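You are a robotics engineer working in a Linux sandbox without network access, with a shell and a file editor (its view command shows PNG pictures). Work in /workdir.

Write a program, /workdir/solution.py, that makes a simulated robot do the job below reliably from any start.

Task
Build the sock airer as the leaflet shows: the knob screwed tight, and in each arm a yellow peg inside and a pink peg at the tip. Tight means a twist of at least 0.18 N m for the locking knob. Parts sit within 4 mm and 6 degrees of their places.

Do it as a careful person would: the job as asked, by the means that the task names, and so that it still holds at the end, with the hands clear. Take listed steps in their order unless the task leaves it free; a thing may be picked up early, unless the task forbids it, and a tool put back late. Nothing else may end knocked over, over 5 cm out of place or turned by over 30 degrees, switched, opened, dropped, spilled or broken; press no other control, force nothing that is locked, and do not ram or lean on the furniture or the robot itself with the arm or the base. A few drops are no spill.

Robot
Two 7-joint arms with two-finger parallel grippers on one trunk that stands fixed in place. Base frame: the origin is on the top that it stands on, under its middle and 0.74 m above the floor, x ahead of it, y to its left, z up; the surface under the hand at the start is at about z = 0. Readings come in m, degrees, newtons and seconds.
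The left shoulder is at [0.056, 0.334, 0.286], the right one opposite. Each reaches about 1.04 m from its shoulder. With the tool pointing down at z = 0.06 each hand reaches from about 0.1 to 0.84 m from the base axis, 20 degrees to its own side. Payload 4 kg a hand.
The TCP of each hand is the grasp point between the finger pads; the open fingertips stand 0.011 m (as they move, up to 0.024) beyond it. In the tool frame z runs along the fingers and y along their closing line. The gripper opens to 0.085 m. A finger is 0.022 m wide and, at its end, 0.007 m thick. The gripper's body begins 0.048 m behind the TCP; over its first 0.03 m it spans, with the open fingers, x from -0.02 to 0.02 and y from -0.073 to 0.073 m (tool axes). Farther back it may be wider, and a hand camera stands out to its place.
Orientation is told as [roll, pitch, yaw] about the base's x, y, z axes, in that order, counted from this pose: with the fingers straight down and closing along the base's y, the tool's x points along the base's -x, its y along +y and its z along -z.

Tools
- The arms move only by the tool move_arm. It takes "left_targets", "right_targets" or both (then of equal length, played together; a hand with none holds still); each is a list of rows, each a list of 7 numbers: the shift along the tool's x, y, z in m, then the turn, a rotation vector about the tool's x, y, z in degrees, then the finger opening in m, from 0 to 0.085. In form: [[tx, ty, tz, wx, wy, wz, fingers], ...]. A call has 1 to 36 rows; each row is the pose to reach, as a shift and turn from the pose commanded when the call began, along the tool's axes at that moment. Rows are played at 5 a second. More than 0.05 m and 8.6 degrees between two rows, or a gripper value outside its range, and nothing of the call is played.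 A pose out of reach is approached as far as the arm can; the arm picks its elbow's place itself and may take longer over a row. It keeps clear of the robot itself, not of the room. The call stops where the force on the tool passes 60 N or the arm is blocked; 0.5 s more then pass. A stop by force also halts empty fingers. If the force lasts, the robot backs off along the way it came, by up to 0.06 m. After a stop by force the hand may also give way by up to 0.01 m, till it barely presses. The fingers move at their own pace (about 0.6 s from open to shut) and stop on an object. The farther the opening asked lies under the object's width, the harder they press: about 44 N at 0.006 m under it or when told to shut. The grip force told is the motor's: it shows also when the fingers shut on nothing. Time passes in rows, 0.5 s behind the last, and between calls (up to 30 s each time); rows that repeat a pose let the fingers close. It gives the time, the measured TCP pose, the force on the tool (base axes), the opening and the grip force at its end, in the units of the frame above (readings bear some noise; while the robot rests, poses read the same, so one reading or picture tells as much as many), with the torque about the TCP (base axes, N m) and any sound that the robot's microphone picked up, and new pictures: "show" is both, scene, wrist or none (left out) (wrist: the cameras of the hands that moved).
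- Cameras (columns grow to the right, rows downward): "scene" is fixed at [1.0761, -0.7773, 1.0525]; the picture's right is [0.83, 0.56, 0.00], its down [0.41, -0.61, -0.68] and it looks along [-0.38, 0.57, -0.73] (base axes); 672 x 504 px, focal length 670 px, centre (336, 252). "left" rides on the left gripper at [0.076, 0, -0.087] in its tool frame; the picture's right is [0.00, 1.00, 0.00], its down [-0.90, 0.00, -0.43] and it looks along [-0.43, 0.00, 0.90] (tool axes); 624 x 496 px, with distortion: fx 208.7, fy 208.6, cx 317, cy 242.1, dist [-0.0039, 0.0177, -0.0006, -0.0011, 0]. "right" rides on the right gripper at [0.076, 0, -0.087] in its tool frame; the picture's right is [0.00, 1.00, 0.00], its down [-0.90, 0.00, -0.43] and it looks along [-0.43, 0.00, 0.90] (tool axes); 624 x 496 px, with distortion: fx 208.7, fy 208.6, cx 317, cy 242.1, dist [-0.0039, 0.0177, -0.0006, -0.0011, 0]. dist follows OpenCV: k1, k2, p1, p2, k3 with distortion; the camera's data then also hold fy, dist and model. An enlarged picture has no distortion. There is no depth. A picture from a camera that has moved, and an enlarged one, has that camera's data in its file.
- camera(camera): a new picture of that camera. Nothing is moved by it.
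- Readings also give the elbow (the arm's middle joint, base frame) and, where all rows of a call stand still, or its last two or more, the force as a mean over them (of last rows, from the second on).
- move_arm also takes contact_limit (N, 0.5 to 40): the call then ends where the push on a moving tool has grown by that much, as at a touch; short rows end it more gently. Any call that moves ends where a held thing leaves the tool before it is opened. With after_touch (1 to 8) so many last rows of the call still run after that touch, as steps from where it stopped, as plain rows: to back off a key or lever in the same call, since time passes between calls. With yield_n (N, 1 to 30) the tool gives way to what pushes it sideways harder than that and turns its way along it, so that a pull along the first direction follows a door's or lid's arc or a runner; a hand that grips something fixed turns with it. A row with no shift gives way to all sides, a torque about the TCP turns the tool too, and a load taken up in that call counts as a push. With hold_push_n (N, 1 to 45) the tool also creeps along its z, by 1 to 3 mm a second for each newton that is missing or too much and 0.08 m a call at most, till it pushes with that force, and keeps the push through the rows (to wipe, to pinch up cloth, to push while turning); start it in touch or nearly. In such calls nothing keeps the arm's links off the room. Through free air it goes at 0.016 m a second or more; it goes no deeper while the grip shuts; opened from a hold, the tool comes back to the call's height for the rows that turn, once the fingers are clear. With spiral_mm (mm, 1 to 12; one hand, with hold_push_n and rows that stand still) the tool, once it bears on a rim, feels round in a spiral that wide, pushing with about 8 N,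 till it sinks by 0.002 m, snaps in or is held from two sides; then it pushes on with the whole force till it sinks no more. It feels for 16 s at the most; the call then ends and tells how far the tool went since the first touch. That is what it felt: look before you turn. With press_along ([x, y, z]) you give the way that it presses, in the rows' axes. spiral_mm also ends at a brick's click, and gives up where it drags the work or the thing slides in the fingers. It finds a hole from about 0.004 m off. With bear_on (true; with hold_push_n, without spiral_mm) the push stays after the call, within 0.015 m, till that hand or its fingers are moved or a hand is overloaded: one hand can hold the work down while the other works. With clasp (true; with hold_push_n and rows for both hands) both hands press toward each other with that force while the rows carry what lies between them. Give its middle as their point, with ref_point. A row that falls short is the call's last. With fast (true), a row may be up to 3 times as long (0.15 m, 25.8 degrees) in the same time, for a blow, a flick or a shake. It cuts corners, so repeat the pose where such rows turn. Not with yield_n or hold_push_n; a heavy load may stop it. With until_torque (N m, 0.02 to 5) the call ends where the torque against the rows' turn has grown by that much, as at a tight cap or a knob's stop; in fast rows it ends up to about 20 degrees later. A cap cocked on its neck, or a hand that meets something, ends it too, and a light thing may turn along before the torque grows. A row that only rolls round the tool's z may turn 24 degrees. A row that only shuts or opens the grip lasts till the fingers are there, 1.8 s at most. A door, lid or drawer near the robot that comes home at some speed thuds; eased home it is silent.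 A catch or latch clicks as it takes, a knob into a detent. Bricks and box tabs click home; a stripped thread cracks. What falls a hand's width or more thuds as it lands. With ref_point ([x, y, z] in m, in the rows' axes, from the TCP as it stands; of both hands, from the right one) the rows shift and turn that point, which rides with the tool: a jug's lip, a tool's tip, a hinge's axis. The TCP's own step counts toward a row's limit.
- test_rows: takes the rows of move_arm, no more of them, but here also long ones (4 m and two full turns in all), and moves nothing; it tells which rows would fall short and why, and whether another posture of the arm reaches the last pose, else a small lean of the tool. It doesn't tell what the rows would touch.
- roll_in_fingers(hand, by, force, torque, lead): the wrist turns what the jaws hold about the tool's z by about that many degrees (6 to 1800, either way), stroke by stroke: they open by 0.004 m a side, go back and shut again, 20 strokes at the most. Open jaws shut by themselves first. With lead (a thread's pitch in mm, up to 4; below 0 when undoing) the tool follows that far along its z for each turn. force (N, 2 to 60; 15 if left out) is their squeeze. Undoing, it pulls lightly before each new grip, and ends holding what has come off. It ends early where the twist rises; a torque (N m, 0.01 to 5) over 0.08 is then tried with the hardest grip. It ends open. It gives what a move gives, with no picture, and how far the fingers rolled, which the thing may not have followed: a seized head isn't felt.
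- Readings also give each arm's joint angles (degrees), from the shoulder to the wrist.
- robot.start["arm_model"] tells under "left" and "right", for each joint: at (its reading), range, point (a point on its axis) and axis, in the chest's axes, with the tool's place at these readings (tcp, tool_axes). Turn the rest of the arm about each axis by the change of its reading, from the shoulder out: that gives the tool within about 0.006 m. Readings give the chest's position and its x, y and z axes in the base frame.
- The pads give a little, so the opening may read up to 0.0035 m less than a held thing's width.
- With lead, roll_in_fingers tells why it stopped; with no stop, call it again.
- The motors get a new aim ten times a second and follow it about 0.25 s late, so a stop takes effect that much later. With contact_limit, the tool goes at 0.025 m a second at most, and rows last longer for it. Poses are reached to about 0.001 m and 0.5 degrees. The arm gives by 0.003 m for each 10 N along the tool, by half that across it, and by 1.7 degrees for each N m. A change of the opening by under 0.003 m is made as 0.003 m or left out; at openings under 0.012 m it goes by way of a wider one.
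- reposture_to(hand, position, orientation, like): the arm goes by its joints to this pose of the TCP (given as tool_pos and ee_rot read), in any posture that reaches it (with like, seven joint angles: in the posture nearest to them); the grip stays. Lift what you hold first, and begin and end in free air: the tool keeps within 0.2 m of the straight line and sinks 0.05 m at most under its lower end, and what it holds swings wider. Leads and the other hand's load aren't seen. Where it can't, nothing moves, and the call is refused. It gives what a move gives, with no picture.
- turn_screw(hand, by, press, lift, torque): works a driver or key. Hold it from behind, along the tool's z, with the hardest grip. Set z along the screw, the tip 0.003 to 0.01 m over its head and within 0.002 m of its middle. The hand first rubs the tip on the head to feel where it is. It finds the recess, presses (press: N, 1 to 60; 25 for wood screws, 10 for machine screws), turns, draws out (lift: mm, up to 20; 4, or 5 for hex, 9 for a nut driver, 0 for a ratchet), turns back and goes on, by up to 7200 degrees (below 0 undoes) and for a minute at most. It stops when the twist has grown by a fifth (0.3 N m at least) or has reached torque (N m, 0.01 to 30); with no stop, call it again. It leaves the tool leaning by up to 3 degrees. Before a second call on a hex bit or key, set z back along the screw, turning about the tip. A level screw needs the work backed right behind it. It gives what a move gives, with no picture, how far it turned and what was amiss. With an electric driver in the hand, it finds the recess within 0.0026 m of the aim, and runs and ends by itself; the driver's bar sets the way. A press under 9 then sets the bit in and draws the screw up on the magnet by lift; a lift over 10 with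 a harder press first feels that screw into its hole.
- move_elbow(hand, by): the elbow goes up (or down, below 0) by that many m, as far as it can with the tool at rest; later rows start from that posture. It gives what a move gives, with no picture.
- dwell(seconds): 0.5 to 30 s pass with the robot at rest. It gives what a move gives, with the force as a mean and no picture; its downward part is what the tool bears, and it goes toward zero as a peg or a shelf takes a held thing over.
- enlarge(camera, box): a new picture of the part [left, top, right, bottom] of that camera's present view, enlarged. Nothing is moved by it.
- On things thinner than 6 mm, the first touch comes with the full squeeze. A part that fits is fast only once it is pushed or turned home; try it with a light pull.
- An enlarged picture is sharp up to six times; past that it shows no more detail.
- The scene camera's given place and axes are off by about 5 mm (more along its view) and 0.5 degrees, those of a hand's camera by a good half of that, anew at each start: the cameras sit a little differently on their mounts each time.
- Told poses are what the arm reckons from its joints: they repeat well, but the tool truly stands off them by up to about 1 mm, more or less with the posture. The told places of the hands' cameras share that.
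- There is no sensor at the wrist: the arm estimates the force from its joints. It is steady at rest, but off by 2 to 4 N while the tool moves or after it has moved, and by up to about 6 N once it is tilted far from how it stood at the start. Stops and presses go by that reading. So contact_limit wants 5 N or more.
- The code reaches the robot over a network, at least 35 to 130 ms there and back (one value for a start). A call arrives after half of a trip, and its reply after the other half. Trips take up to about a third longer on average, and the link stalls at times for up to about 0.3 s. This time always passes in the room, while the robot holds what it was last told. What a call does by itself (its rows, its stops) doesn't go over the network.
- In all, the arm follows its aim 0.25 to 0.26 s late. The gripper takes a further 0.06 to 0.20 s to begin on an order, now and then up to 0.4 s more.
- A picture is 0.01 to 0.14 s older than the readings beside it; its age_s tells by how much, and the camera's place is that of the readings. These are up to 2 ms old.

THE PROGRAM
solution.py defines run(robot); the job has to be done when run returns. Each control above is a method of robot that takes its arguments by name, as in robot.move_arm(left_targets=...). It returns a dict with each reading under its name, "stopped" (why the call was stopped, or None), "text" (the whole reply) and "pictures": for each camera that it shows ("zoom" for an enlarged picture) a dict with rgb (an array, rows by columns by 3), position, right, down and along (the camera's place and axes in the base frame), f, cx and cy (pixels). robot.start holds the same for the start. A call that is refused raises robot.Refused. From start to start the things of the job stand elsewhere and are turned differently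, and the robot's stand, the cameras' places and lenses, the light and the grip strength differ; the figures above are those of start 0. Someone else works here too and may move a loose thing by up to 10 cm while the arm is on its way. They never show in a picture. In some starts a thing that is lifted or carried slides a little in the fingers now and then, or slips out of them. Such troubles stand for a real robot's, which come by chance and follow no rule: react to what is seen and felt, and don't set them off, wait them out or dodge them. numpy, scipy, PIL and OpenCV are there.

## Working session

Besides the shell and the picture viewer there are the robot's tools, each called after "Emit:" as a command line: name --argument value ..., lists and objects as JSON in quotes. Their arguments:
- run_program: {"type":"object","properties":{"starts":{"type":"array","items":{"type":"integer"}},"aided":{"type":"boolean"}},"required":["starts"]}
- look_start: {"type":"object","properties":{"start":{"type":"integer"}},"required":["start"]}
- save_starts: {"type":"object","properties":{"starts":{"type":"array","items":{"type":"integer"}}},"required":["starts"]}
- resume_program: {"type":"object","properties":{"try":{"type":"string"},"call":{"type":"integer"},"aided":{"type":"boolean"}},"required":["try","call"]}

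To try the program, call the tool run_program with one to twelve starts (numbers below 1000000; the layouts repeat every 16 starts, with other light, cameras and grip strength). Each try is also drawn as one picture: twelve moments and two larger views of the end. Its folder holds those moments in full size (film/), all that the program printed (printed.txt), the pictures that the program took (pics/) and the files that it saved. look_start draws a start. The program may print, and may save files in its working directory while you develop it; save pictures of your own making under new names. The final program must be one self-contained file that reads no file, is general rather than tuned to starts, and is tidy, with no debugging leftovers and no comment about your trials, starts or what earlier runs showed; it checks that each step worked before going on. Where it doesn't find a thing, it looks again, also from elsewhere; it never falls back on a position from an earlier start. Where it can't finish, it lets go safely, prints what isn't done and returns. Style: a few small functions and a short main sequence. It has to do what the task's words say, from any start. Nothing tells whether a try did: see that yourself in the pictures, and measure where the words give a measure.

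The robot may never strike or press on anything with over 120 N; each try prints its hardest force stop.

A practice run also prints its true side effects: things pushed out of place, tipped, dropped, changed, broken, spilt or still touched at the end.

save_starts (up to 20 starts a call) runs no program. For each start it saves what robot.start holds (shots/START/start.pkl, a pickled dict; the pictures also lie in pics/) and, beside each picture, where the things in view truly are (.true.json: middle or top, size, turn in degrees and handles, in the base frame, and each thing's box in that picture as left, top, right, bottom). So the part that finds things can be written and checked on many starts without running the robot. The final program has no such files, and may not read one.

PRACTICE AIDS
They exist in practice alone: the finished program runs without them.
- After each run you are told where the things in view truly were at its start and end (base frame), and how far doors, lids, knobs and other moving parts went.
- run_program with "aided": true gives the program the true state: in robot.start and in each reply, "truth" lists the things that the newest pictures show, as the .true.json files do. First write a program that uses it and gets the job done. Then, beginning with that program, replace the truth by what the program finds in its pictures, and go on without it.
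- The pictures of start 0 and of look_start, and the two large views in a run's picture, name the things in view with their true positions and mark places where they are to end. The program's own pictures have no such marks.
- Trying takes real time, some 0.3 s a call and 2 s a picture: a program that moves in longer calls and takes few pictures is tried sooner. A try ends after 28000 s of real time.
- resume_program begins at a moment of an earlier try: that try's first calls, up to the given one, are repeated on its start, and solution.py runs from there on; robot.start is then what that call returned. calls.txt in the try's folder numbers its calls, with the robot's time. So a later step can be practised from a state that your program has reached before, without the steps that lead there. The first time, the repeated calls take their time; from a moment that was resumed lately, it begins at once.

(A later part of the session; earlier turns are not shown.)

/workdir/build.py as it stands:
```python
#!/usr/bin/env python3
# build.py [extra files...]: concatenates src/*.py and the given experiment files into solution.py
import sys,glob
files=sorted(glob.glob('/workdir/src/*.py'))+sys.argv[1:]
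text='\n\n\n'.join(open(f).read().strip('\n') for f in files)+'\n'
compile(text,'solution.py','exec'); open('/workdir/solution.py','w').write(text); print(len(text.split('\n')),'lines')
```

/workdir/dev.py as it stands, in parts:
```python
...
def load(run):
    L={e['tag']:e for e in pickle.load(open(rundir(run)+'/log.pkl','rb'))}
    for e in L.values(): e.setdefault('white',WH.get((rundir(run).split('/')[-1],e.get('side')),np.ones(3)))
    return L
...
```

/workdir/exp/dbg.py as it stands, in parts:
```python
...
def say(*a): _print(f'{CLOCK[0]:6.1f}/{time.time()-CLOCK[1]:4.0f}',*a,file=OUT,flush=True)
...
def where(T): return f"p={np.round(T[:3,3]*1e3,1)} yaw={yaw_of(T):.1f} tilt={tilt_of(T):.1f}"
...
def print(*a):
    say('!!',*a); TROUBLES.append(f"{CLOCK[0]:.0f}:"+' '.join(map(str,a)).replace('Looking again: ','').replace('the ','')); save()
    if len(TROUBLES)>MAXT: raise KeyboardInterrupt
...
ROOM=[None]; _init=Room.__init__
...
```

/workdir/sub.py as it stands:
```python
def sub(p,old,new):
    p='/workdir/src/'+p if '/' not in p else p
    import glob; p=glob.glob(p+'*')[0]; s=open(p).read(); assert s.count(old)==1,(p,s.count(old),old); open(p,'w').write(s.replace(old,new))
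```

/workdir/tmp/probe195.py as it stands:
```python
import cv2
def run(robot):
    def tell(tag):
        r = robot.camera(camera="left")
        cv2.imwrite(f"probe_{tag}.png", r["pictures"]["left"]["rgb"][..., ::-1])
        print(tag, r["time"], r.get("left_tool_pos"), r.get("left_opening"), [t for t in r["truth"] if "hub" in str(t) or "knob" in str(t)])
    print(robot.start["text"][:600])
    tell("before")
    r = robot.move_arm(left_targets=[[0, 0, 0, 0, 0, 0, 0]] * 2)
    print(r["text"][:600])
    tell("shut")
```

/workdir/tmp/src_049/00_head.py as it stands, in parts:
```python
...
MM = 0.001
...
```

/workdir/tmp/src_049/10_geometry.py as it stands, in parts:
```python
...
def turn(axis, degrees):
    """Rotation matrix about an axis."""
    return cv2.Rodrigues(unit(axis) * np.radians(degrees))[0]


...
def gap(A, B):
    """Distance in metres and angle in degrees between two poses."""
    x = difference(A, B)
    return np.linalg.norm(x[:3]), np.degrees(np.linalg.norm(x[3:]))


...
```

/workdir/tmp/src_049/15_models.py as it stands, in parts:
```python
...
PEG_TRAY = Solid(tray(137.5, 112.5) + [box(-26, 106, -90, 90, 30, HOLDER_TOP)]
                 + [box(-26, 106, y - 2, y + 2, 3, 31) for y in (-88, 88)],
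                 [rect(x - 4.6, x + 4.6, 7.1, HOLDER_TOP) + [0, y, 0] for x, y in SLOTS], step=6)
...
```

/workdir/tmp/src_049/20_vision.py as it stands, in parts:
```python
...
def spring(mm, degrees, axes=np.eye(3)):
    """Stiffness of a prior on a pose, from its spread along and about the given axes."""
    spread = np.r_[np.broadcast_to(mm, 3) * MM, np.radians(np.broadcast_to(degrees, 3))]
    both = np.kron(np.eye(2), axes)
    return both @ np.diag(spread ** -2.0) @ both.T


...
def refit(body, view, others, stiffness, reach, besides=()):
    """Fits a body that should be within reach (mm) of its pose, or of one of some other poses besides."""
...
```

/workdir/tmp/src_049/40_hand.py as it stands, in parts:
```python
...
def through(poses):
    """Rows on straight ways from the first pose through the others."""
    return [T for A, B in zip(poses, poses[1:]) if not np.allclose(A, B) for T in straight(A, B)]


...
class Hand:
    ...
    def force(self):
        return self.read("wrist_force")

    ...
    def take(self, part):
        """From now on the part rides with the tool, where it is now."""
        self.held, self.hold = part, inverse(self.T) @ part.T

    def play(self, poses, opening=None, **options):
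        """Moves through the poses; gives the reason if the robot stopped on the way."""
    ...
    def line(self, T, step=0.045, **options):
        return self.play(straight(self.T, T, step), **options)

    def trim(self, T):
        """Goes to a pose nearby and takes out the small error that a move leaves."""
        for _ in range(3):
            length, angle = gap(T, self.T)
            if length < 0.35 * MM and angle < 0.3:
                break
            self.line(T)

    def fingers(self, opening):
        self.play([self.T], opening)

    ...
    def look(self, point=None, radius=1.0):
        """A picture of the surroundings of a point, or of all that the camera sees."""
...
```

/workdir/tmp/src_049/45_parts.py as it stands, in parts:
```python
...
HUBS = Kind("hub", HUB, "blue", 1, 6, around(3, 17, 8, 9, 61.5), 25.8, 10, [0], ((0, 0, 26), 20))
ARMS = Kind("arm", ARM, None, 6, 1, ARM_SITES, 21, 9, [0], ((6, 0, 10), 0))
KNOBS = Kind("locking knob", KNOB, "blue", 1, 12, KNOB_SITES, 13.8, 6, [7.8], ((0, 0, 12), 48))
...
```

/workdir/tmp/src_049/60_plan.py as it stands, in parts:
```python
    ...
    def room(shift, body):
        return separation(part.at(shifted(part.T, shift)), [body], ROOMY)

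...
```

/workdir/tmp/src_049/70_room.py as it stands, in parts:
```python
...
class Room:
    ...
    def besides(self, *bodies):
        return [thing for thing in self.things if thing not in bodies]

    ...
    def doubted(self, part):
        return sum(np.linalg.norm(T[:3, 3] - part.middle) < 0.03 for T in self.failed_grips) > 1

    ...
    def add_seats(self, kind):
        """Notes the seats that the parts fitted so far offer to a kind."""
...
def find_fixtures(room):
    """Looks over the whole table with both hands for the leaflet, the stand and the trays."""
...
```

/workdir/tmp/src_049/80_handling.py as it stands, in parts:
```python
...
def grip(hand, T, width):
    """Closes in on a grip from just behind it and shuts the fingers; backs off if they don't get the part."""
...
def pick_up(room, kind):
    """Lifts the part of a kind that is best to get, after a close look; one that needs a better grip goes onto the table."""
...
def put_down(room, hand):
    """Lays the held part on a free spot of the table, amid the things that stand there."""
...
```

Emit:
resume_program --try "049_start195" --call 66 --aided true

```text
start 195: the program crashed; ended at 132 s after 1 calls; force stops 0; side effects: none; picture: runs/050_start195/film.png
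truly, at the start (base frame, m): airer stand middle [0.544, -0.061, 0.077], turned -42.0 degrees; airer hub middle [0.445, 0.195, 0.017], turned 90.0 degrees; airer arm middle [0.636, -0.382, 0.015], turned -93.0 degrees; yellow sock peg middle [0.615, 0.179, 0.029], turned 90.0 degrees; pink sock peg middle [0.615, 0.223, 0.029], turned 90.0 degrees; airer arm middle [0.583, -0.32, 0.023], turned 92.0 degrees; yellow sock peg middle [0.615, 0.267, 0.029], turned 90.0 degrees; pink sock peg middle [0.615, 0.311, 0.029], turned 90.0 degrees; airer arm middle [0.537, -0.322, 0.023], turned 92.0 degrees; yellow sock peg middle [0.57, 0.223, 0.029], turned 90.0 degrees; pink sock peg middle [0.578, 0.1, 0.024], turned -88.0 degrees; airer arm middle [0.491, -0.324, 0.023], turned 92.0 degrees; yellow sock peg middle [0.57, 0.311, 0.029], turned 90.0 degrees; pink sock peg middle [0.57, 0.267, 0.029], turned 90.0 degrees; airer arm middle [0.445, -0.326, 0.023], turned 92.0 degrees; yellow sock peg middle [0.53, 0.095, 0.024], turned -159.0 degrees
truly, at the end (base frame, m): airer stand middle [0.544, -0.061, 0.077], turned -42.0 degrees; airer hub middle [0.472, 0.182, 0.017], turned 91.0 degrees; airer arm middle [0.636, -0.382, 0.015], turned -93.0 degrees; yellow sock peg middle [0.615, 0.179, 0.029], turned 90.0 degrees; pink sock peg middle [0.615, 0.223, 0.029], turned 90.0 degrees; airer arm middle [0.583, -0.32, 0.023], turned 92.0 degrees; yellow sock peg middle [0.615, 0.267, 0.029], turned 90.0 degrees; pink sock peg middle [0.615, 0.311, 0.029], turned 90.0 degrees; airer arm middle [0.537, -0.322, 0.023], turned 92.0 degrees; yellow sock peg middle [0.57, 0.223, 0.029], turned 90.0 degrees; pink sock peg middle [0.578, 0.1, 0.024], turned -88.0 degrees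; airer arm middle [0.491, -0.324, 0.023], turned 92.0 degrees; yellow sock peg middle [0.57, 0.311, 0.029], turned 90.0 degrees; pink sock peg middle [0.57, 0.267, 0.029], turned 90.0 degrees; airer arm middle [0.445, -0.326, 0.023], turned 92.0 degrees; yellow sock peg middle [0.53, 0.095, 0.024], turned -159.0 degrees
time: 131.4
left_tool_pos: [0.4433, 0.1953, 0.0312]
left_ee_rot: [0.2, 0.0, 179.9]
left_wrist_force: [-0.1, -0.5, -0.7]
left_moment: [0.12, 0.03, -0.05]
left_opening: 0.0763
left_grasp_force: 0.1
left_joint angles: [7.5, 39.4, -16.5, 113.6, 20.9, 29.8, -38.6]
left_elbow: [0.3242, 0.301, 0.6122]
right_tool_pos: [0.4232, -0.5378, 0.3612]
right_ee_rot: [0.2, 0.0, 149.6]
right_wrist_force: [-1.4, -1.4, 1.0]
right_moment: [0.31, -0.25, -0.1]
right_opening: 0.0852
right_grasp_force: 0.1
right_joint angles: [-32.7, 14.6, -4.0, 79.5, 1.2, 85.9, -1.6]
right_elbow: [0.1458, -0.3917, 0.6929]
left joints 
Traceback (most recent call last):
  File "solution.py", line 8, in run
    tell("before")
    ~~~~^^^^^^^^^^
  File "solution.py", line 6, in tell
    print(tag, r["time"], r.get("left_tool_pos"), r.get("left_opening"), [t for t in r["truth"] if "hub" in str(t) or "knob" in str(t)])
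               ~^^^^^^^^
KeyError: 'time'
```

```bash
cd /workdir && cp solution.py tmp/probe195.py && cp tmp/solution_049.py solution.py && ls -t runs | head -3
```

```text
050_start195
049_start195
049_start197
```

```bash
cd /workdir && cat exp/dbg.py | head -90; cat exp/arms_only.py; cat sub.py; grep -n "def refit" -A22 src/20_vision.py; grep -n "def standing" -A4 src/*.py
```

```text
import pickle,time,sys
np.set_printoptions(precision=2,suppress=True,linewidth=200)
LOG=[]; OUT=open('trace.txt','w'); CLOCK=[0,time.time()]
_print=print
def say(*a): _print(f'{CLOCK[0]:6.1f}/{time.time()-CLOCK[1]:4.0f}',*a,file=OUT,flush=True)
def show6(x): return np.round(x*[1e3,1e3,1e3,57.3,57.3,57.3],1)
NAMES={id(v):k for k,v in dict(TENON=TENON,STAND=STAND,HEXAGON=HEXAGON,STUD=STUD,HUB=HUB,ARM=ARM,KNOB=KNOB,PEG=PEG,PEG_TRAY=PEG_TRAY,ARM_TRAY=ARM_TRAY,LEAFLET=LEAFLET,COLUMN=COLUMN,UPPER_ARM=UPPER_ARM,FOREARM=FOREARM).items()}
def pack(bodies): return [(NAMES[id(b.solid)],b.T.copy(),b.colour) for b in bodies if id(b.solid) in NAMES]
def where(T): return f"p={np.round(T[:3,3]*1e3,1)} yaw={yaw_of(T):.1f} tilt={tilt_of(T):.1f}"
def caller(n=2):
    f=sys._getframe(n); names=[]
    while f and len(names)<2:
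        if f.f_code.co_name not in('inner','best_fit','refit','<genexpr>','<listcomp>','<lambda>','line','play') and not f.f_code.co_name.startswith('_'): names.append(f.f_code.co_name)
        f=f.f_back
    return '<'.join(names)
_call=Hand.call; NCALL=[0]
def _call2(self,control,**k):
    r=_call(self,control,**k); CLOCK[0]=r.get('time',CLOCK[0]); NCALL[0]+=1
    if control!='enlarge':
        rows=k.get(self.side+'_targets',[])
        say(f"   c{NCALL[0]} {self.side[0]} {control if not rows else len(rows)} {caller()} p={np.round(self.T[:3,3]*1e3,1)} F={self.read('wrist_force')} op={self.read('opening')*1e3:.1f}",self.read('joint angles').round() if len(rows)>5 or not rows else '',(r['stopped'] or '')[:130],*[l[:200] for l in r['text'].split('\n') if l.split(':')[0] not in r and 'mean' not in l and 'stopped' not in l][:2])
    return r
Hand.call=_call2
_look=Hand.look
def _look2(self,point=None,radius=1.0):
    v=_look(self,point,radius); p=dict(self.readings['pictures']['zoom']); p['rgb']=cv2.imencode('.jpg',p['rgb'],[1,93,cv2.IMWRITE_JPEG_SAMPLING_FACTOR,cv2.IMWRITE_JPEG_SAMPLING_FACTOR_444])[1]
    v.entry=dict(tag=f'v{len(LOG)}',why=caller(),pic=p,mount=self.mount,white=self.white,side=self.side,hands=[(x.T,x.opening*MM) for x in (self,self.other)],point=point,things=pack(ROOM[0].things),bodies=[],fits=[]); LOG.append(v.entry)
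    tr=self.readings.get('truth'); v.entry['truth']=tr
    if tr and point is not None and v.entry['why'].startswith(('inspect','measure_loose')):
        try:
            things=tr if isinstance(tr,list) else tr['things']; t=min(things,key=lambda t:np.linalg.norm(np.array(t['centre'])-point))
            say('  truth',t['name'],t['centre'],t['yaw'],t['tilt'],t['foot_top_z'])
        except Exception as x: say('  truth?',repr(x),str(tr)[:200])
    return v
Hand.look=_look2
DEPTH=[0]
def _wrap(name):
    fn=globals()[name]
    def inner(body,*a,**k):
        DEPTH[0]+=1; t=time.time()
        try: f=fn(body,*a,**k)
        finally: DEPTH[0]-=1
        if not DEPTH[0]:
            views=[x for y in a for x in (y if isinstance(y,list) else [y]) if isinstance(x,View)]
            e=views[0].entry; e['bodies']+=pack([body.at(f.T)]); e['fits'].append((body.T.copy(),f.score,f.seen))
            say(f" fit {e['tag']} {caller()} {body.colour or ''}{NAMES[id(body.solid)]} {where(f.T)} score={f.score:.2f} seen={f.seen:.0f} cov={f.covered:.2f} d={show6(difference(f.T,body.T))} {time.time()-t:.1f}s")
        return f
    globals()[name]=inner
for _n in('fit','best_fit','refit'):
    if _n in globals(): _wrap(_n)
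_identify=identify
def identify(kind,view,rough,others,likely=None):
    DEPTH[0]+=1; t=time.time()
    try: f=_identify(kind,view,rough,others,likely)
    finally: DEPTH[0]-=1
    e=view.entry; e['bodies']+=pack([Part(kind,f.T)]); e['fits'].append((rough,f.score,f.seen)); e['likely']=likely
    say(f" idn {e['tag']} {caller()} {kind.name} {where(f.T)} score={f.score:.2f} seen={f.seen:.0f} cov={f.covered:.2f}", '' if likely is None else f'd={show6(difference(f.T,likely))}',f"{time.time()-t:.1f}s")
    return f
def _step(name,owner=None):
    fn=getattr(owner,name) if owner else globals()[name]
    def inner(*a,**k):
        if not owner: say('>>',name,*[x.side if isinstance(x,Hand) else x.name if isinstance(x,Kind) else x.kind.name if isinstance(x,Seat) else '' for x in a])
        t=time.time(); r=fn(*a,**k)
        if owner: say('  plan',name,r and {k:(round(float(v),3) if isinstance(v,float) else v.side if isinstance(v,Hand) else (v.family,v.width) if isinstance(v,Grasp) else np.round(v.T[:3,3]*1e3) if isinstance(v,(Seat,Body)) else v if isinstance(v,int) else '') for k,v in r._asdict().items() if k not in('away','spin','place')},f'{time.time()-t:.1f}s')
        elif name in('enter','screw','push','withdraw'): say('<<',name,r)
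        elif name=='inspect': say('<< inspect home',a[1].home)
        return r
    setattr(owner,name,inner) if owner else globals().__setitem__(name,inner)
for _n in 'survey pick_up pass_over put_down enter push withdraw screw insert leave_in_seat drive_home take_arm centre_hub review inspect look_down slacken take_stock explore'.split(): _step(_n)
for _n in ('pickup','handover'): _step(_n,Planner)
TROUBLES=[]
def print(*a):
    say('!!',*a); TROUBLES.append(f"{CLOCK[0]:.0f}:"+' '.join(map(str,a)).replace('Looking again: ','').replace('the ','')); save()
    if len(TROUBLES)>MAXT: raise KeyboardInterrupt
MAXT=8
_run=run
def run(robot):
    import traceback
    try: _run(robot)
    except KeyboardInterrupt: pass
    except Exception: say(traceback.format_exc()); _print(traceback.format_exc()[-600:])
    finally:
        save(); _print(' | '.join(TROUBLES),f'real {time.time()-CLOCK[1]:.0f}s')
ROOM=[None]; _init=Room.__init__
def _init2(self,robot): _init(self,robot); ROOM[0]=self
Room.__init__=_init2
def save():
    room=ROOM[0]; pickle.dump(LOG,open('log.pkl','wb'))
    pickle.dump(dict(things=pack(room.things),mounts=[h.mount for h in room.hands],start={k:v for k,v in room.hands[0].robot.start.items() if k!='truth'}),open('room.pkl','wb'))
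MAXT=3
_mount_all=mount_all
def mount_all(room,kind,problems):
    if kind is KNOBS: raise KeyboardInterrupt
    return _mount_all(room,kind,problems)
def sub(p,old,new):
    p='/workdir/src/'+p if '/' not in p else p
    import glob; p=glob.glob(p+'*')[0]; s=open(p).read(); assert s.count(old)==1,(p,s.count(old),old); open(p,'w').write(s.replace(old,new))
270:def refit(body, view, others, stiffness, reach, besides=()):
271-    """Fits a body that should be within reach (mm) of its pose, or of one of some other poses besides."""
272-    ray, slid = unit(body.middle - view.eye), []
273-    give = stiffness[:3, :3] @ ray / (ray @ stiffness[:3, :3] @ ray)
274-    for T in (body.T, *besides):
275-        for found in slide(body.at(T), view, others, reach, 3):
276-            start = shifted(found.T, -ray * (give @ (found.T[:3, 3] - T[:3, 3])))
277-            slid.append(found._replace(T=start, covered=coverage(body.at(start), view, others) ** 0.5))
278-    starts = [found.T for found in sorted(slid, key=lambda found: -found.evidence)[:5 + len(besides) // 8]]
279-    return best_fit(body, [body.T, *starts], [view], others, stiffness, 1.5, 0.93)
280-
281-
282-def calibrate(body, views, stiffness):
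283-    """How a hand camera truly sits against its told place, from its views of one body at rest."""
284-    mount, moved = np.eye(4), body.at(body.T)
285-    both = np.block([[stiffness, np.zeros((6, 6))], [np.zeros((6, 6)), spring(4, 0.3)]])
286-    for width in search_widths(8.0, 0.25):
287-        columns = []
288-        for view in views:
289-            view.T = view.told @ mount
290-            sigma = max(width * view.pixels_per_mm(moved.middle), 1.2)
291-            m = match_edges(moved, view, visible_edges(moved, view, ()), sigma)
292-            R, lever = view.told[:3, :3], np.cross(np.eye(3), view.eye - moved.T[:3, 3])
src/50_search.py:63:def standing(mm, degrees):
src/50_search.py-64-    """Stiffness of the prior on a thing that stands on the table."""
src/50_search.py-65-    return spring((mm, mm, 0.3), (0.1, 0.1, degrees))
src/50_search.py-66-
src/50_search.py-67-
```

```bash
cd /workdir && sed -n 1,140p src/45_parts.py; sed -n 200,280p src/40_hand.py
```

```text
# ---------------------------------------------------------------- parts, their grips and their seats

Grasp = namedtuple("Grasp", "T width cost family")
Offset = namedtuple("Offset", "aside above angle spin")
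Site = namedtuple("Site", "centre across up half_across half_up width cost")


class Kind:
    """One kind of part, with lengths in mm.

    Spins are the turns that leave it the same. Entry is how far it goes into its seat, under a push of up to
    force newtons, and shorts are how far from home the hand may leave it. From there it is driven home
    with the fingertips at a point and an opening.
    """

    def __init__(self, name, solid, colour, count, spins, sites, entry, force, shorts, drive):
        self.name, self.solid, self.colour, self.count, self.sites = name, solid, colour, count, sites
        self.spins = [upright((0, 0, 0), 360 * k / spins) for k in range(spins)]
        self.entry, self.force, self.shorts, self.drive = entry * MM, force, np.array(shorts) * MM, drive

    @cached_property
    def grasps(self):
        """Tool poses in the part's frame: all round each pair of faces, with the pads at several depths.

        Those cost more in which the pads cover little, or the camera sees a peg end-on.
        """
        result = []
        for number, site in enumerate(self.sites):
            face = np.array([a * site.half_across * site.across + b * site.half_up * site.up
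                             for a, b in itertools.product(np.linspace(-0.9, 0.9, 10), repeat=2)])
            closing = np.cross(site.across, site.up)
            for angle, y in itertools.product(range(0, 360, 15), (1, -1)):
                z = turn(closing, angle) @ -site.up
                R = np.c_[np.cross(y * closing, z), y * closing, z]
                for aside, depth in itertools.product((0, -7, 7), (-1, 1.5, 3.5, 5.5, 8, 12)):
                    covered = np.mean((np.abs(face @ R[:, 0] - aside) < 11) & (face @ z < depth))
                    tcp = (site.centre + R @ [aside, 0, depth - fingertip(site.width)]) * MM
                    if covered > 0.28:
                        cost = site.cost + 4 * (1 - covered) ** 2 + 0.1 * abs(aside) + 0.02 * abs(depth - 5.5)
                        if self.solid is PEG:
                            cost += 2 * ramp(abs(unit(tcp + R @ CAMERA[:3, 3] + Z * 0.03)[2]), 0.9, 0.98)
                        result.append(Grasp(pose(tcp, R), round(site.width), cost, (number, angle, y)))
        return result

    @cached_property
    def grasp_table(self):
        return np.array([g.T for g in self.grasps]), np.array([g.cost for g in self.grasps])


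def around(count, z, half_across, half_up, width, cost=0.0):
    """Gripping sites across a part's upright axis, in evenly spread directions."""
    return [Site(Z * z, turn(Z, 180 * k / count) @ Y, Z, half_across, half_up, width, cost) for k in range(count)]


PEG_SITES = [Site(Z * 7.5, X, Z, 9.5, 6.5, 12, 0), Site(Z * 7.5, Y, Z, 5, 6.5, 21, 0.6),
             Site(Z * -16, X, Z, 6.5, 8, 8, 0.6), Site(Z * -16, Y, Z, 4, 8, 13, 0.6), Site(Z * -9, X, Y, 3.5, 2.7, 48, 4)]
ARM_SITES = [*(Site(X * x + Z * 5, X, Z, 11, 5, width, cost)
               for x, width, cost in ((8, 16, 1.5), (47, 19, 0), (68, 19, 0.8), (90, 19, 1.6))),
             *(Site(X * x + Z * 5, X, Y, 11, 9, 10, cost) for x, cost in ((22, 0.4), (47, 0), (70, 0.3), (94, 1.6))),
             *(Site(X * x + Z * 5, X, turn(X, roll) @ Z, 11, 1.5, 21.5, 4) for x in (47, 68) for roll in (-28, 28)),
             *around(2, -11, 5, 7, 10, 1.5)]
KNOB_SITES = around(6, 15, 3, 7, 33) + around(6, 2, 3, 2, 54, 1.5)

HUBS = Kind("hub", HUB, "blue", 1, 6, around(3, 17, 8, 9, 61.5), 25.8, 10, [0], ((0, 0, 26), 20))
ARMS = Kind("arm", ARM, None, 6, 1, ARM_SITES, 21, 9, [0], ((6, 0, 10), 0))
KNOBS = Kind("locking knob", KNOB, "blue", 1, 12, KNOB_SITES, 13.8, 6, [7.8], ((0, 0, 12), 48))
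YELLOW_PEGS = Kind("yellow peg", PEG, "yellow", 6, 2, PEG_SITES, 33, 24, [0, 9], ((0, 0, 15), 0))
PINK_PEGS = Kind("pink peg", PEG, "pink", 6, 2, PEG_SITES, 33, 24, [0, 9], ((0, 0, 15), 0))
KINDS = [HUBS, ARMS, KNOBS, YELLOW_PEGS, PINK_PEGS]


class Part(Body):
    def __init__(self, kind, T):
        super().__init__(kind.solid, T, kind.colour)
        self.kind, self.mishaps = kind, 0


class Seat:
    """A place for a part on the body that takes it: a position in mm and a turn, in that body's frame."""

    def __init__(self, kind, holder, position, yaw=0.0):
        self.kind, self.holder, self.part, self.drives = kind, holder, None, 0
        self.home, self.tight, self.missed = False, kind is not KNOBS, False
        self.place = upright((0, 0, 0), yaw) @ pose(np.array(position) * MM)

    @property
    def T(self):
        return self.holder.T @ self.place

    @property
    def slack(self):
        """How high a part may seem to stand and still count as home: more so once it has been driven in."""
        return min((1.0 if self.kind.solid is PEG else 2.0) + 1.2 * self.drives, 3.2) * MM

    @property
    def swing(self):
        """By how many degrees its part stands turned in the seat."""
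        return yaw_of(inverse(self.T @ self.offset(self.part.T).spin) @ self.part.T)

    def offset(self, T):
        """How a part at a pose stands to the seat: metres aside, metres above, degrees turned, and the nearest spin."""
        spin = min(self.kind.spins, key=lambda spin: gap(T, self.T @ spin)[1])
        shift = T[:3, 3] - self.T[:3, 3]
        return Offset(np.linalg.norm(shift[:2]), shift[2], tilt_of(T) if self.kind is KNOBS else gap(T, self.T @ spin)[1], spin)
        ways = (straight(self.T, T, 0.02) + rows for T in asides for rows in self.routes(T, self.high(T)))
        if rows := next((rows for rows in ways if self.passable(self.T, self.posture, rows, obstacles)), None):
            self.play(rows)
        elif self.T[2, 3] < LOW:
            self.play(through([self.T, *self.descent[::-1]]), contact_limit=8)

    def change_posture(self, goal, obstacles, onward):
        """Goes by the joints, high over the table, to a posture from which a route leads to the goal, and gives that."""
        self.rise(obstacles)
        for above in (self.high(goal, far) for far in (0.66, 0.55, 0.45)):
            for q in self.postures([above], obstacles) if self.tool_room(above, obstacles, 0.02) > 0.015 else ():
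                if (rows := self.route(above, q, goal, obstacles, onward)) and self.repose(above, q, obstacles):
                    return through([self.T, above]) + rows
        return None

    def repose(self, T, q, obstacles):
        """Goes by the joints to a pose and posture, in one leg or three, if that way is clear; tells whether it did."""
        postures = np.linspace(self.posture, q, 13)[1:]
        way = list(zip([*self.kinematics.forward(postures[:-1])[0], T], postures))
        if all(self.tool_room(P, obstacles, 0.02) > 0.015 and self.limb_room(like, obstacles, MM) > 0 for P, like in way):
            for legs in (way[-1:], way[3::4]):
                with contextlib.suppress(self.robot.Refused):
                    for P, like in legs:
                        self.call("reposture_to", hand=self.side, position=P[:3, 3].tolist(), like=like.tolist(),
                                  orientation=Rotation.from_matrix(P[:3, :3] @ DOWN).as_euler("xyz", True).tolist())
                    return True
        return False

    def park(self, things):
        """Goes out of the other hand's way, with the elbow too."""
        if gap(self.T, self.lookout())[0] > 0.01:
            self.travel(self.lookout(), things)
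            if gap(self.bodies[1].T, self.parked_bodies[1].T)[0] > 0.02:
                self.repose(self.lookout(), self.parked_posture, [thing for thing in things if thing is not self.held])

    def look(self, point=None, radius=1.0):
        """A picture of the surroundings of a point, or of all that the camera sees."""
        x, y, depth = Z if point is None else apply(inverse(self.T @ CAMERA @ self.mount), point)
        size, scale = np.array(self.lens["rgb"].shape[1::-1]), self.lens["f"] / max(depth, 0.02)
        half = size / size[1] * np.clip(np.inf if point is None else radius * scale, size[1] / 12, size[1] / 2)
        centre = np.clip([x * scale + self.lens["cx"], y * scale + self.lens["cy"]], half, size - half)
        reply = self.call("enlarge", camera=self.side, box=[int(v) for v in np.r_[centre - half, centre + half]])
        return View(reply["pictures"]["zoom"], self.mount, self.white, self.bodies[:1] + self.other.bodies)

    def vantages(self, point, distance, things, pitches=(0, -25, 20, -45)):
        """Tool poses from which the camera sees a point clear of the fingers, the handiest first."""
        poses = []
        for yaw, pitch in itertools.product(range(0, 360, 30), pitches):
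            R = turn(Z, yaw) @ DOWN @ turn(Y, pitch)
            poses.append(pose(point - R @ (distance * unit([-0.2, 0, 1]) + CAMERA[:3, 3]), R))
        poses = np.array(poses)
        cost = self.kinematics.strain(poses) + [gap(T, self.T)[1] / 60 for T in poses]
        obstacles = [thing for thing in things if thing not in (self.held, self.other.held)] + self.other.parked_bodies
        for i in np.argsort(cost)[:np.isfinite(cost).sum()]:
            if self.tool_room(poses[i], obstacles, 0.02) > 0.015 and self.reaches([poses[i]], obstacles):
                yield poses[i]
```

```bash
cd /workdir && python3 - <<'E'
from sub import sub
sub('60','''    """The shifts after which a part can rise freely: none or, where something is over it, a little up and then aside."""
''','''    """The shifts after which a part can rise freely: none or, where something is over it, a little up and then aside.

    A part that fills the gap under the peg holder is slid out flat, or the tray would hang on it.
    """
''')
sub('60','''    ways = [(Z * lift, turn(Z, way) @ (reach, 0, lift))
            for reach, lift in itertools.product((0.016, 0.032), (0.0015, 0.011)) for way in range(0, 360, 45)]
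''','''    headroom = all(raised > min(resting, 0) - 0.5 * MM for body, resting, raised in near if body.solid is PEG_TRAY)
    ways = [(Z * lift, turn(Z, way) @ (reach, 0, lift))
            for reach in (0.016, 0.032) for lift in ((0.0015, 0.011) if headroom else (0,)) for way in range(0, 360, 45)]
''')
E
cat > exp/hub_only.py <<'E'
MAXT=2
_mount_all=mount_all
def mount_all(room,kind,problems):
    if kind is ARMS:
        find_fixtures(room); say('tray',where(room.fixtures['peg tray'].T)); raise KeyboardInterrupt
    return _mount_all(room,kind,problems)
_exits=exits
def exits(part,others):
    r=_exits(part,others); say('exits',[np.round(a*1e3,1) for _,a in r],'tray',where(ROOM[0].fixtures['peg tray'].T)); return r
E
python3 build.py exp/dbg.py exp/hub_only.py
```

```text
2366 lines
```

Emit:
resume_program --try "049_start195" --call 70 --aided true

```text
start 195: the program crashed; ended at 139 s after 0 calls; force stops 0; side effects: none; picture: runs/051_start195/film.png
truly, at the start (base frame, m): airer stand middle [0.544, -0.061, 0.077], turned -42.0 degrees; airer hub middle [0.445, 0.195, 0.017], turned 90.0 degrees; airer arm middle [0.636, -0.382, 0.015], turned -93.0 degrees; yellow sock peg middle [0.615, 0.179, 0.029], turned 90.0 degrees; pink sock peg middle [0.615, 0.223, 0.029], turned 90.0 degrees; airer arm middle [0.583, -0.32, 0.023], turned 92.0 degrees; yellow sock peg middle [0.615, 0.267, 0.029], turned 90.0 degrees; pink sock peg middle [0.615, 0.311, 0.029], turned 90.0 degrees; airer arm middle [0.537, -0.322, 0.023], turned 92.0 degrees; yellow sock peg middle [0.57, 0.223, 0.029], turned 90.0 degrees; pink sock peg middle [0.578, 0.1, 0.024], turned -88.0 degrees; airer arm middle [0.491, -0.324, 0.023], turned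 92.0 degrees; yellow sock peg middle [0.57, 0.311, 0.029], turned 90.0 degrees; pink sock peg middle [0.57, 0.267, 0.029], turned 90.0 degrees; airer arm middle [0.445, -0.326, 0.023], turned 92.0 degrees; yellow sock peg middle [0.53, 0.095, 0.024], turned -159.0 degrees
truly, at the end (base frame, m): airer stand middle [0.544, -0.061, 0.077], turned -42.0 degrees; airer hub middle [0.478, 0.195, 0.017], turned 60.0 degrees; airer arm middle [0.636, -0.382, 0.015], turned -93.0 degrees; yellow sock peg middle [0.615, 0.18, 0.029], turned 90.0 degrees; pink sock peg middle [0.616, 0.224, 0.029], turned 89.0 degrees; airer arm middle [0.583, -0.32, 0.023], turned 92.0 degrees; yellow sock peg middle [0.616, 0.268, 0.029], turned 90.0 degrees; pink sock peg middle [0.617, 0.312, 0.029], turned 90.0 degrees; airer arm middle [0.537, -0.322, 0.023], turned 92.0 degrees; yellow sock peg middle [0.571, 0.224, 0.029], turned 90.0 degrees; pink sock peg middle [0.578, 0.1, 0.024], turned -88.0 degrees; airer arm middle [0.491, -0.324, 0.023], turned 92.0 degrees; yellow sock peg middle [0.572, 0.312, 0.029], turned 90.0 degrees; pink sock peg middle [0.571, 0.268, 0.029], turned 89.0 degrees; airer arm middle [0.445, -0.326, 0.023], turned 92.0 degrees; yellow sock peg middle [0.53, 0.095, 0.024], turned -159.0 degrees
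^^
  File "solution.py", line 2350, in _init2
    def _init2(self,robot): _init(self,robot); ROOM[0]=self
                            ~~~~~^^^^^^^^^^^^
  File "solution.py", line 1517, in __init__
    self.hands = left, right = Hand(robot, readings, "left"), Hand(robot, readings, "right")
                               ~~~~^^^^^^^^^^^^^^^^^^^^^^^^^
  File "solution.py", line 751, in __init__
    self.kinematics, self.lens = Kinematics(robot.start, side), robot.start["pictures"][side]
                                                                ~~~~~~~~~~~~~~~~~~~~~~~^^^^^^
KeyError: 'left'

Traceback (most recent call last):
  File "solution.py", line 2348, in run
    save(); _print(' | '.join(TROUBLES),f'real {time.time()-CLOCK[1]:.0f}s')
    ~~~~^^
  File "solution.py", line 2354, in save
    pickle.dump(dict(things=pack(room.things),mounts=[h.mount for h in room.hands],start={k:v for k,v in room.hands[0].robot.start.items() if k!='truth'}),open('room.pkl','wb'))
                                 ^^^^^^^^^^^
AttributeError: 'NoneType' object has no attribute 'things'
```

```bash
cd /workdir && cp tmp/solution_049.py solution.py; D=runs/$(ls -t runs | head -1); echo $D; grep -n -E "exits|tray|!!|>>|truth" $D/trace.txt | cut -c1-220 | head -40; sed -n '/>> pick_up/,/>> insert/p' $D/trace.txt | cut -c1-200 | head -50
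```

```text
runs/051_start195
```

```bash
cd /workdir && ls exp; grep -n "start\[" src/*.py; grep -ln "arm_model" exp/* tmp/*.py | head; cat exp/resume*.py 2>/dev/null | head -30
```

```text
arms_only.py
base.py
dbg.py
drops.py
e1.py
e2.py
g1.py
hub_only.py
kin.py
knob_base.py
p0.py
p1.py
p2.py
p3.py
p4.py
probe.py
q1.py
q2.py
s1.py
s2.py
state.py
stray.py
twist.py
src/30_kinematics.py:14:        model = start["arm_model"][side]
src/30_kinematics.py:15:        chest = pose(start["chest position"], np.array(start["chest axes"]).T)
src/40_hand.py:47:        self.kinematics, self.lens = Kinematics(robot.start, side), robot.start["pictures"][side]
src/80_handling.py:128:        ahead = distance + firm * (0.003 + 0.3 * lever) - (start[2, 3] - hand.T[2, 3])
src/80_handling.py:137:    return start[2, 3] - hand.T[2, 3]
exp/base.py
exp/kin.py
exp/stray.py
tmp/ik1.py
tmp/solution_027.py
tmp/solution_033.py
tmp/solution_039.py
tmp/solution_042.py
tmp/solution_049.py
```

```bash
cd /workdir && cat exp/stray.py | cut -c1-250 | head -30; ls shots | head -3; python3 - <<'E'
import pickle
s=pickle.load(open('/workdir/shots/'+__import__('os').listdir('/workdir/shots')[0]+'/start.pkl','rb'))
print(s.keys()); print({k:v for k,v in s['pictures']['left'].items() if k!='rgb'})
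E
```

```text
import pickle
def run(robot):
    old=pickle.load(open('/workdir/runs/037_start168/room.pkl','rb'))['start']
    robot.start['pictures']=old['pictures']; robot.start.setdefault('arm_model',old['arm_model'])
    room=Room(robot); hand=room.hands[1]; hand.asked=hand.opening
    def state(label):
        tr=robot.camera(camera='scene')['truth']; th=tr if isinstance(tr,list) else tr['things']
        print(label,np.round(hand.T[:3,3]*1e3,1),round(yaw_of(hand.T)),round(180-tilt_of(hand.T),1),hand.posture.round(),hand.opening,[(t['name'][6:9],t['centre'],t['yaw']) for t in th if t['name'].startswith('airer')][:2])
    state('start'); axis=np.array([0.4416,-0.0052])
    print(hand.line(pose((*axis, hand.T[2, 3]), turn(Z, yaw_of(hand.T) - 135) @ DOWN), contact_limit=8))
    state('centred')
    call=hand.call
    def logged(control,**k):
        r=call(control,**k); state(control+' '+str(r['stopped'])[-30:]+' '+str(r.get('fingers rolled'))); return r
    hand.call=logged
    print(screw(hand))
0
1
10
dict_keys(['stopped', 'text', 'time', 'left_tool_pos', 'left_ee_rot', 'left_wrist_force', 'left_moment', 'left_opening', 'left_grasp_force', 'left_joint angles', 'left_elbow', 'right_tool_pos', 'right_ee_rot', 'right_wrist_force', 'right_moment', 'right_opening', 'right_grasp_force', 'right_joint angles', 'right_elbow', 'chest position', 'chest axes', 'pictures', 'arm_model'])
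{'position': array([0.3001, 0.2638, 0.4409]), 'right': array([ 8.0e-04,  1.0e+00, -1.3e-03]), 'down': array([ 9.024e-01, -2.000e-04,  4.309e-01]), 'along': array([ 0.4309, -0.0015, -0.9024]), 'f': 208.7, 'cx': 317.0, 'cy': 242.1, 'fy': 208.6, 'dist': array([-0.0039,  0.0177, -0.0006, -0.0011,  0.    ]), 'model': 'radial', 'age_s': 0.057}
```

Emit:
save_starts --starts '[195]'

```text
shots/195: start.pkl, pics/000_scene.true.json, pics/000_right.true.json, pics/000_left.true.json
```

```bash
cd /workdir && cat > exp/resumed.py <<'E'
_run3=run
def run(robot):
    old=pickle.load(open('/workdir/shots/195/start.pkl','rb'))
    robot.start['pictures']=old['pictures']; robot.start.setdefault('arm_model',old['arm_model'])
    _run3(robot)
E
python3 build.py exp/dbg.py exp/hub_only.py exp/resumed.py
```

```text
2373 lines
```

Emit:
resume_program --try "049_start195" --call 70 --aided true

```text
start 195: the program ran to its end; ended at 371 s after 138 calls; force stops 0; side effects: airer hub is still touched; picture: runs/053_start195/film.png
truly, at the start (base frame, m): airer stand middle [0.544, -0.061, 0.077], turned -42.0 degrees; airer hub middle [0.445, 0.195, 0.017], turned 90.0 degrees; airer arm middle [0.636, -0.382, 0.015], turned -93.0 degrees; yellow sock peg middle [0.615, 0.179, 0.029], turned 90.0 degrees; pink sock peg middle [0.615, 0.223, 0.029], turned 90.0 degrees; airer arm middle [0.583, -0.32, 0.023], turned 92.0 degrees; yellow sock peg middle [0.615, 0.267, 0.029], turned 90.0 degrees; pink sock peg middle [0.615, 0.311, 0.029], turned 90.0 degrees; airer arm middle [0.537, -0.322, 0.023], turned 92.0 degrees; yellow sock peg middle [0.57, 0.223, 0.029], turned 90.0 degrees; pink sock peg middle [0.578, 0.1, 0.024], turned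 -88.0 degrees; airer arm middle [0.491, -0.324, 0.023], turned 92.0 degrees; yellow sock peg middle [0.57, 0.311, 0.029], turned 90.0 degrees; pink sock peg middle [0.57, 0.267, 0.029], turned 90.0 degrees; airer arm middle [0.445, -0.326, 0.023], turned 92.0 degrees; yellow sock peg middle [0.53, 0.095, 0.024], turned -159.0 degrees
truly, at the end (base frame, m): airer stand middle [0.544, -0.061, 0.077], turned -42.0 degrees; airer hub middle [0.435, -0.006, 0.19], turned -41.0 degrees; airer arm middle [0.636, -0.382, 0.015], turned -93.0 degrees; yellow sock peg middle [0.359, 0.054, 0.055], turned -99.0 degrees; pink sock peg middle [0.353, 0.01, 0.055], turned -99.0 degrees; airer arm middle [0.583, -0.32, 0.023], turned 92.0 degrees; yellow sock peg middle [0.346, -0.034, 0.055], turned -99.0 degrees; pink sock peg middle [0.339, -0.077, 0.055], turned -99.0 degrees; airer arm middle [0.537, -0.322, 0.023], turned 92.0 degrees; yellow sock peg middle [0.389, 0.003, 0.08], turned -99.0 degrees; pink sock peg middle [0.578, 0.1, 0.024], turned -88.0 degrees; airer arm middle [0.491, -0.324, 0.023], turned 92.0 degrees; yellow sock peg middle [0.376, -0.083, 0.08], turned -99.0 degrees; pink sock peg middle [0.383, -0.04, 0.08], turned -99.0 degrees; airer arm middle [0.445, -0.326, 0.023], turned 92.0 degrees; yellow sock peg middle [0.53, 0.095, 0.024], turned -159.0 degrees
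274:hub and its seat are not seen as they should be. | 321:hub and its seat are not seen as they should be. | 369:hub and its seat are not seen as they should be. real 658s
```

```bash
cd /workdir && cp tmp/solution_049.py solution.py; D=runs/$(ls -t runs | head -1); echo $D; grep -n -E "exits|tray|!!|>>|truth" $D/trace.txt | cut -c1-220 | head -40; sed -n '/>> pick_up/,/>> insert/p' $D/trace.txt | cut -c1-200 | head -50
```

```text
runs/053_start195
24: 196.6/  63 >> survey  hub
25: 196.6/  63 >> explore    
35: 206.5/ 102 >> explore    
54: 229.0/ 132 >> pick_up  hub
55: 229.0/ 133 exits [array([-11.3,  11.3,   0. ]), array([-16.,   0.,   0.]), array([-11.3, -11.3,   0. ]), array([-22.6,  22.6,   0. ])] tray p=[529.  246.3   0. ] yaw=-0.7 tilt=0.0
58: 247.0/ 142   truth airer hub [0.478, 0.195, 0.017] 60.0 0 [0.004, 0.03]
61: 247.0/ 143 exits [array([-11.3,  11.3,   0. ]), array([-16.,   0.,   0.]), array([-11.3, -11.3,   0. ]), array([-22.6,  22.6,   0. ])] tray p=[529.  246.3   0. ] yaw=-0.7 tilt=0.0
74: 261.4/ 169 >> insert  left  
87: 273.6/ 231 !! Looking again: the hub and its seat are not seen as they should be.
88: 273.6/ 231 >> take_stock 
89: 273.6/ 231 >> withdraw left 
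105: 299.3/ 355 >> insert  left  
119: 321.1/ 444 !! Looking again: the hub and its seat are not seen as they should be.
120: 321.1/ 444 >> take_stock 
121: 321.1/ 444 >> withdraw left 
136: 346.2/ 573 >> insert  left  
152: 368.9/ 658 !! Looking again: the hub and its seat are not seen as they should be.
 229.0/ 132 >> pick_up  hub
 229.0/ 133 exits [array([-11.3,  11.3,   0. ]), array([-16.,   0.,   0.]), array([-11.3, -11.3,   0. ]), array([-22.6,  22.6,   0. ])] tray p=[529.  246.3   0. ] yaw=-0.7 tilt=0.0
 229.0/ 136   plan pickup {'cost': 3.347, 'part': array([476., 195.,   4.]), 'hand': 'left', 'grasp': ((2, 15, 1), 62), 'opening': 71, 'onward': True} 3.7s
 247.0/ 141    c57 l 13 travel<go p=[453.9 207.7  87.3] F=[-1.2 -4.1  0.1] op=71.2 [ -3.  28. -22. 125.  24.  15.  -8.] 
 247.0/ 142   truth airer hub [0.478, 0.195, 0.017] 60.0 0 [0.004, 0.03]
 247.0/ 142  fit v37 measure_loose<pick_up blueHUB p=[475.9 195.4   3.9] yaw=119.7 tilt=0.2 score=0.30 seen=445 cov=1.00 d=[ 0.1  0.  -0.1 -0.   0.   0. ] 0.1s
 247.0/ 142  idn v37 measure_loose<pick_up hub p=[476.7 195.    3.5] yaw=119.7 tilt=0.1 score=0.90 seen=445 cov=1.00 d=[ 0.8 -0.4 -0.4 -0.   0.  -0. ] 0.5s
 247.0/ 143 exits [array([-11.3,  11.3,   0. ]), array([-16.,   0.,   0.]), array([-11.3, -11.3,   0. ]), array([-22.6,  22.6,   0. ])] tray p=[529.  246.3   0. ] yaw=-0.7 tilt=0.0
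 247.0/ 143   plan pickup {'cost': 3.468, 'part': array([477., 195.,   4.]), 'hand': 'left', 'grasp': ((2, 15, 1), 62), 'opening': 71, 'onward': True} 0.4s
 248.9/ 144    c59 l 1 trim<grip p=[463.8 203.1  52.7] F=[-1.6 -2.7  2. ] op=71.2  
 249.7/ 145    c60 l 1 trim<grip p=[462.9 202.8  52.7] F=[-0.6 -1.6  1.5] op=71.2  
 250.5/ 145    c61 l 1 trim<grip p=[463.3 202.8  52.8] F=[-0.3 -1.9  1. ] op=71.2  
 252.1/ 146    c62 l 1 grip<pick_up p=[468.9 200.   28.9] F=[-1.2 -1.7  1.1] op=71.2  
 252.9/ 147    c63 l 1 trim<grip p=[468.6 200.1  28.9] F=[-0.6 -2.1  0.9] op=71.2  
 253.7/ 148    c64 l 1 trim<grip p=[468.4 199.5  28.7] F=[-1.1 -1.2 -0.2] op=71.2  
 254.6/ 148    c65 l 1 trim<grip p=[468.3 199.1  28.1] F=[-0.6 -1.2 -1.5] op=71.2  
 256.3/ 151    c66 l 1 fingers<grip p=[468.4 199.1  28. ] F=[-1.2 -1.1 -0.9] op=61.5  
 259.4/ 162    c67 l 2 pick_up<next_step p=[456.  210.8  67.9] F=[ 0.3 -1.7 -7. ] op=61.5  
 261.4/ 168    c68 l 2 pick_up<next_step p=[445.8 218.9 128.3] F=[ 0.1 -2.7 -6.8] op=61.5  
 261.4/ 169  fit v38 held_fit<measure_held blueHUB p=[453.4 213.8 103.9] yaw=120.4 tilt=0.2 score=0.70 seen=601 cov=1.00 d=[-0.6 -1.1  0.1 -0.2 -0.1  0.6] 0.3s
 261.4/ 169 >> insert  left  
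```

```bash
cd /workdir && python3 - <<'E'
import glob,re,numpy as np
d=[]
for f in glob.glob('runs/04*/trace.txt')+glob.glob('runs/03[5-9]*/trace.txt'):
    L=[l for l in open(f) if re.search(r' c\d+ ',l)]
    for a,b in zip(L,L[1:]):
        if 'fingers<grip' in a and 'pick_up<' in b:
            F=[np.array(re.search(r'F=\[([^\]]*)\]',x).group(1).split(),float) for x in (a,b)]
            d.append((F[1][2]-F[0][2],F[0][2],F[1][2],float(re.search(r'op=([\d.]+)',a).group(1))))
d=np.array(d); print(len(d)); 
for k in range(3): print(np.percentile(d[:,k],[0,0.5,1,5,50,95,100]).round(1))
b=d[d[:,3]>30]; print(len(b),np.percentile(b[:,0],[0,1,5,50,95,100]).round(1),np.percentile(b[:,2],[0,1,5,50,95,100]).round(1))
print(d[np.argsort(d[:,0])[:12]])
E
```

```text
477
[-5.3 -4.3 -4.2 -2.8 -1.   0.8  2.3]
[-3.7 -2.4 -2.3 -1.9 -0.1  1.6  3.9]
[-4.5 -3.8 -3.7 -2.8 -1.1  0.8  2.7]
55 [-4.3 -4.1 -3.2 -1.3  0.2  0.6] [-4.5 -4.1 -3.3 -1.5  0.5  1.5]
[[-5.3  2.5 -2.8 18.7]
 [-4.7  2.8 -1.9 11.9]
 [-4.3  2.4 -1.9 11.9]
 [-4.3  2.4 -1.9 61.6]
 [-4.2  3.9 -0.3 11.9]
 [-4.2  1.9 -2.3 18.9]
 [-4.1  2.  -2.1 18.8]
 [-4.   1.1 -2.9 18.8]
 [-4.   1.  -3.  61.6]
 [-3.3  0.2 -3.1 20.9]
 [-3.3  1.8 -1.5 61.6]
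 [-3.2  1.  -2.2 11.9]]
```

```bash
cd /workdir && python3 - <<'E'
import glob,re,numpy as np
d=[]
for f in glob.glob('runs/04*/trace.txt')+glob.glob('runs/03*/trace.txt'):
    L=[l for l in open(f) if re.search(r' c\d+ ',l)]
    for a,b in zip(L,L[1:]):
        if 'fingers<grip' in a and 'pick_up<' in b:
            F=[np.array(re.search(r'F=\[([^\]]*)\]',x).group(1).split(),float) for x in (a,b)]
            d.append(F[1][2]-min(F[0][2],0))
print(len(d),np.sort(d)[:15].round(1))
from sub import sub
sub('80','''def grip(hand, T, width):
    """Closes in on a grip from just behind it and shuts the fingers; backs off if they don't get the part."""
''','''def grip(hand, T, width, in_place=lambda: True):
    """Closes in on a grip from just behind it and shuts the fingers; backs off if the part is gone or they don't get it."""
''')
sub('80','''    if not hand.line(T, contact_limit=8) or gap(hand.T, T)[0] < 0.002:
        hand.trim(T)
''','''    if (not hand.line(T, contact_limit=8) or gap(hand.T, T)[0] < 0.002) and in_place():
        hand.trim(T)
''')
sub('80','''        grip(hand, T, plan.grasp.width)
        hand.take(part)
        if hand.play(through([T, *way]), contact_limit=12):
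''','''        grip(hand, T, plan.grasp.width, lambda: kind not in (HUBS, KNOBS) or still_there(room, hand, part))
        hand.take(part)
        unladen = min(hand.force[2], 0)
        if hand.play(through([T, *way]), contact_limit=12) or hand.force[2] < unladen - TOO_HEAVY:
''')
sub('80','''AROUND_ARM = 48''','''TOO_HEAVY = 4.5  # newtons: with this load, something hangs on the part
AROUND_ARM = 48''')
sub('70','''def held_fit(''','''def still_there(room, hand, part):
    """Whether a part still lies between the open fingers. If it has been moved, they could wedge it under the peg holder."""
    found = refit(part, hand.look(part.middle, part.solid.radius + 0.015), room.besides(part), spring(2, 3), 4)
    return found.seen < 45 or found.score > 0.45 and found.covered > 0.8 or room.doubted(part)


def held_fit(''')
E
cat > exp/blue_only.py <<'E'
MAXT=3
_mount_all=mount_all
def mount_all(room,kind,problems):
    if kind is ARMS:
        room.add_seats(KNOBS); pick_up(room,KNOBS)
        for h in room.hands:
            if h.held: put_down(room,h)
        raise KeyboardInterrupt
    return _mount_all(room,kind,problems)
_exits=exits
def exits(part,others):
    r=_exits(part,others); say('exits',[np.round(a*1e3,1) for _,a in r],'tray',where(ROOM[0].fixtures['peg tray'].T)); return r
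E
python3 build.py exp/dbg.py exp/blue_only.py
```

```text
533 [-3.2 -3.1 -3.  -2.9 -2.8 -2.8 -2.8 -2.8 -2.8 -2.7 -2.7 -2.6 -2.6 -2.6
 -2.5]
2377 lines
```

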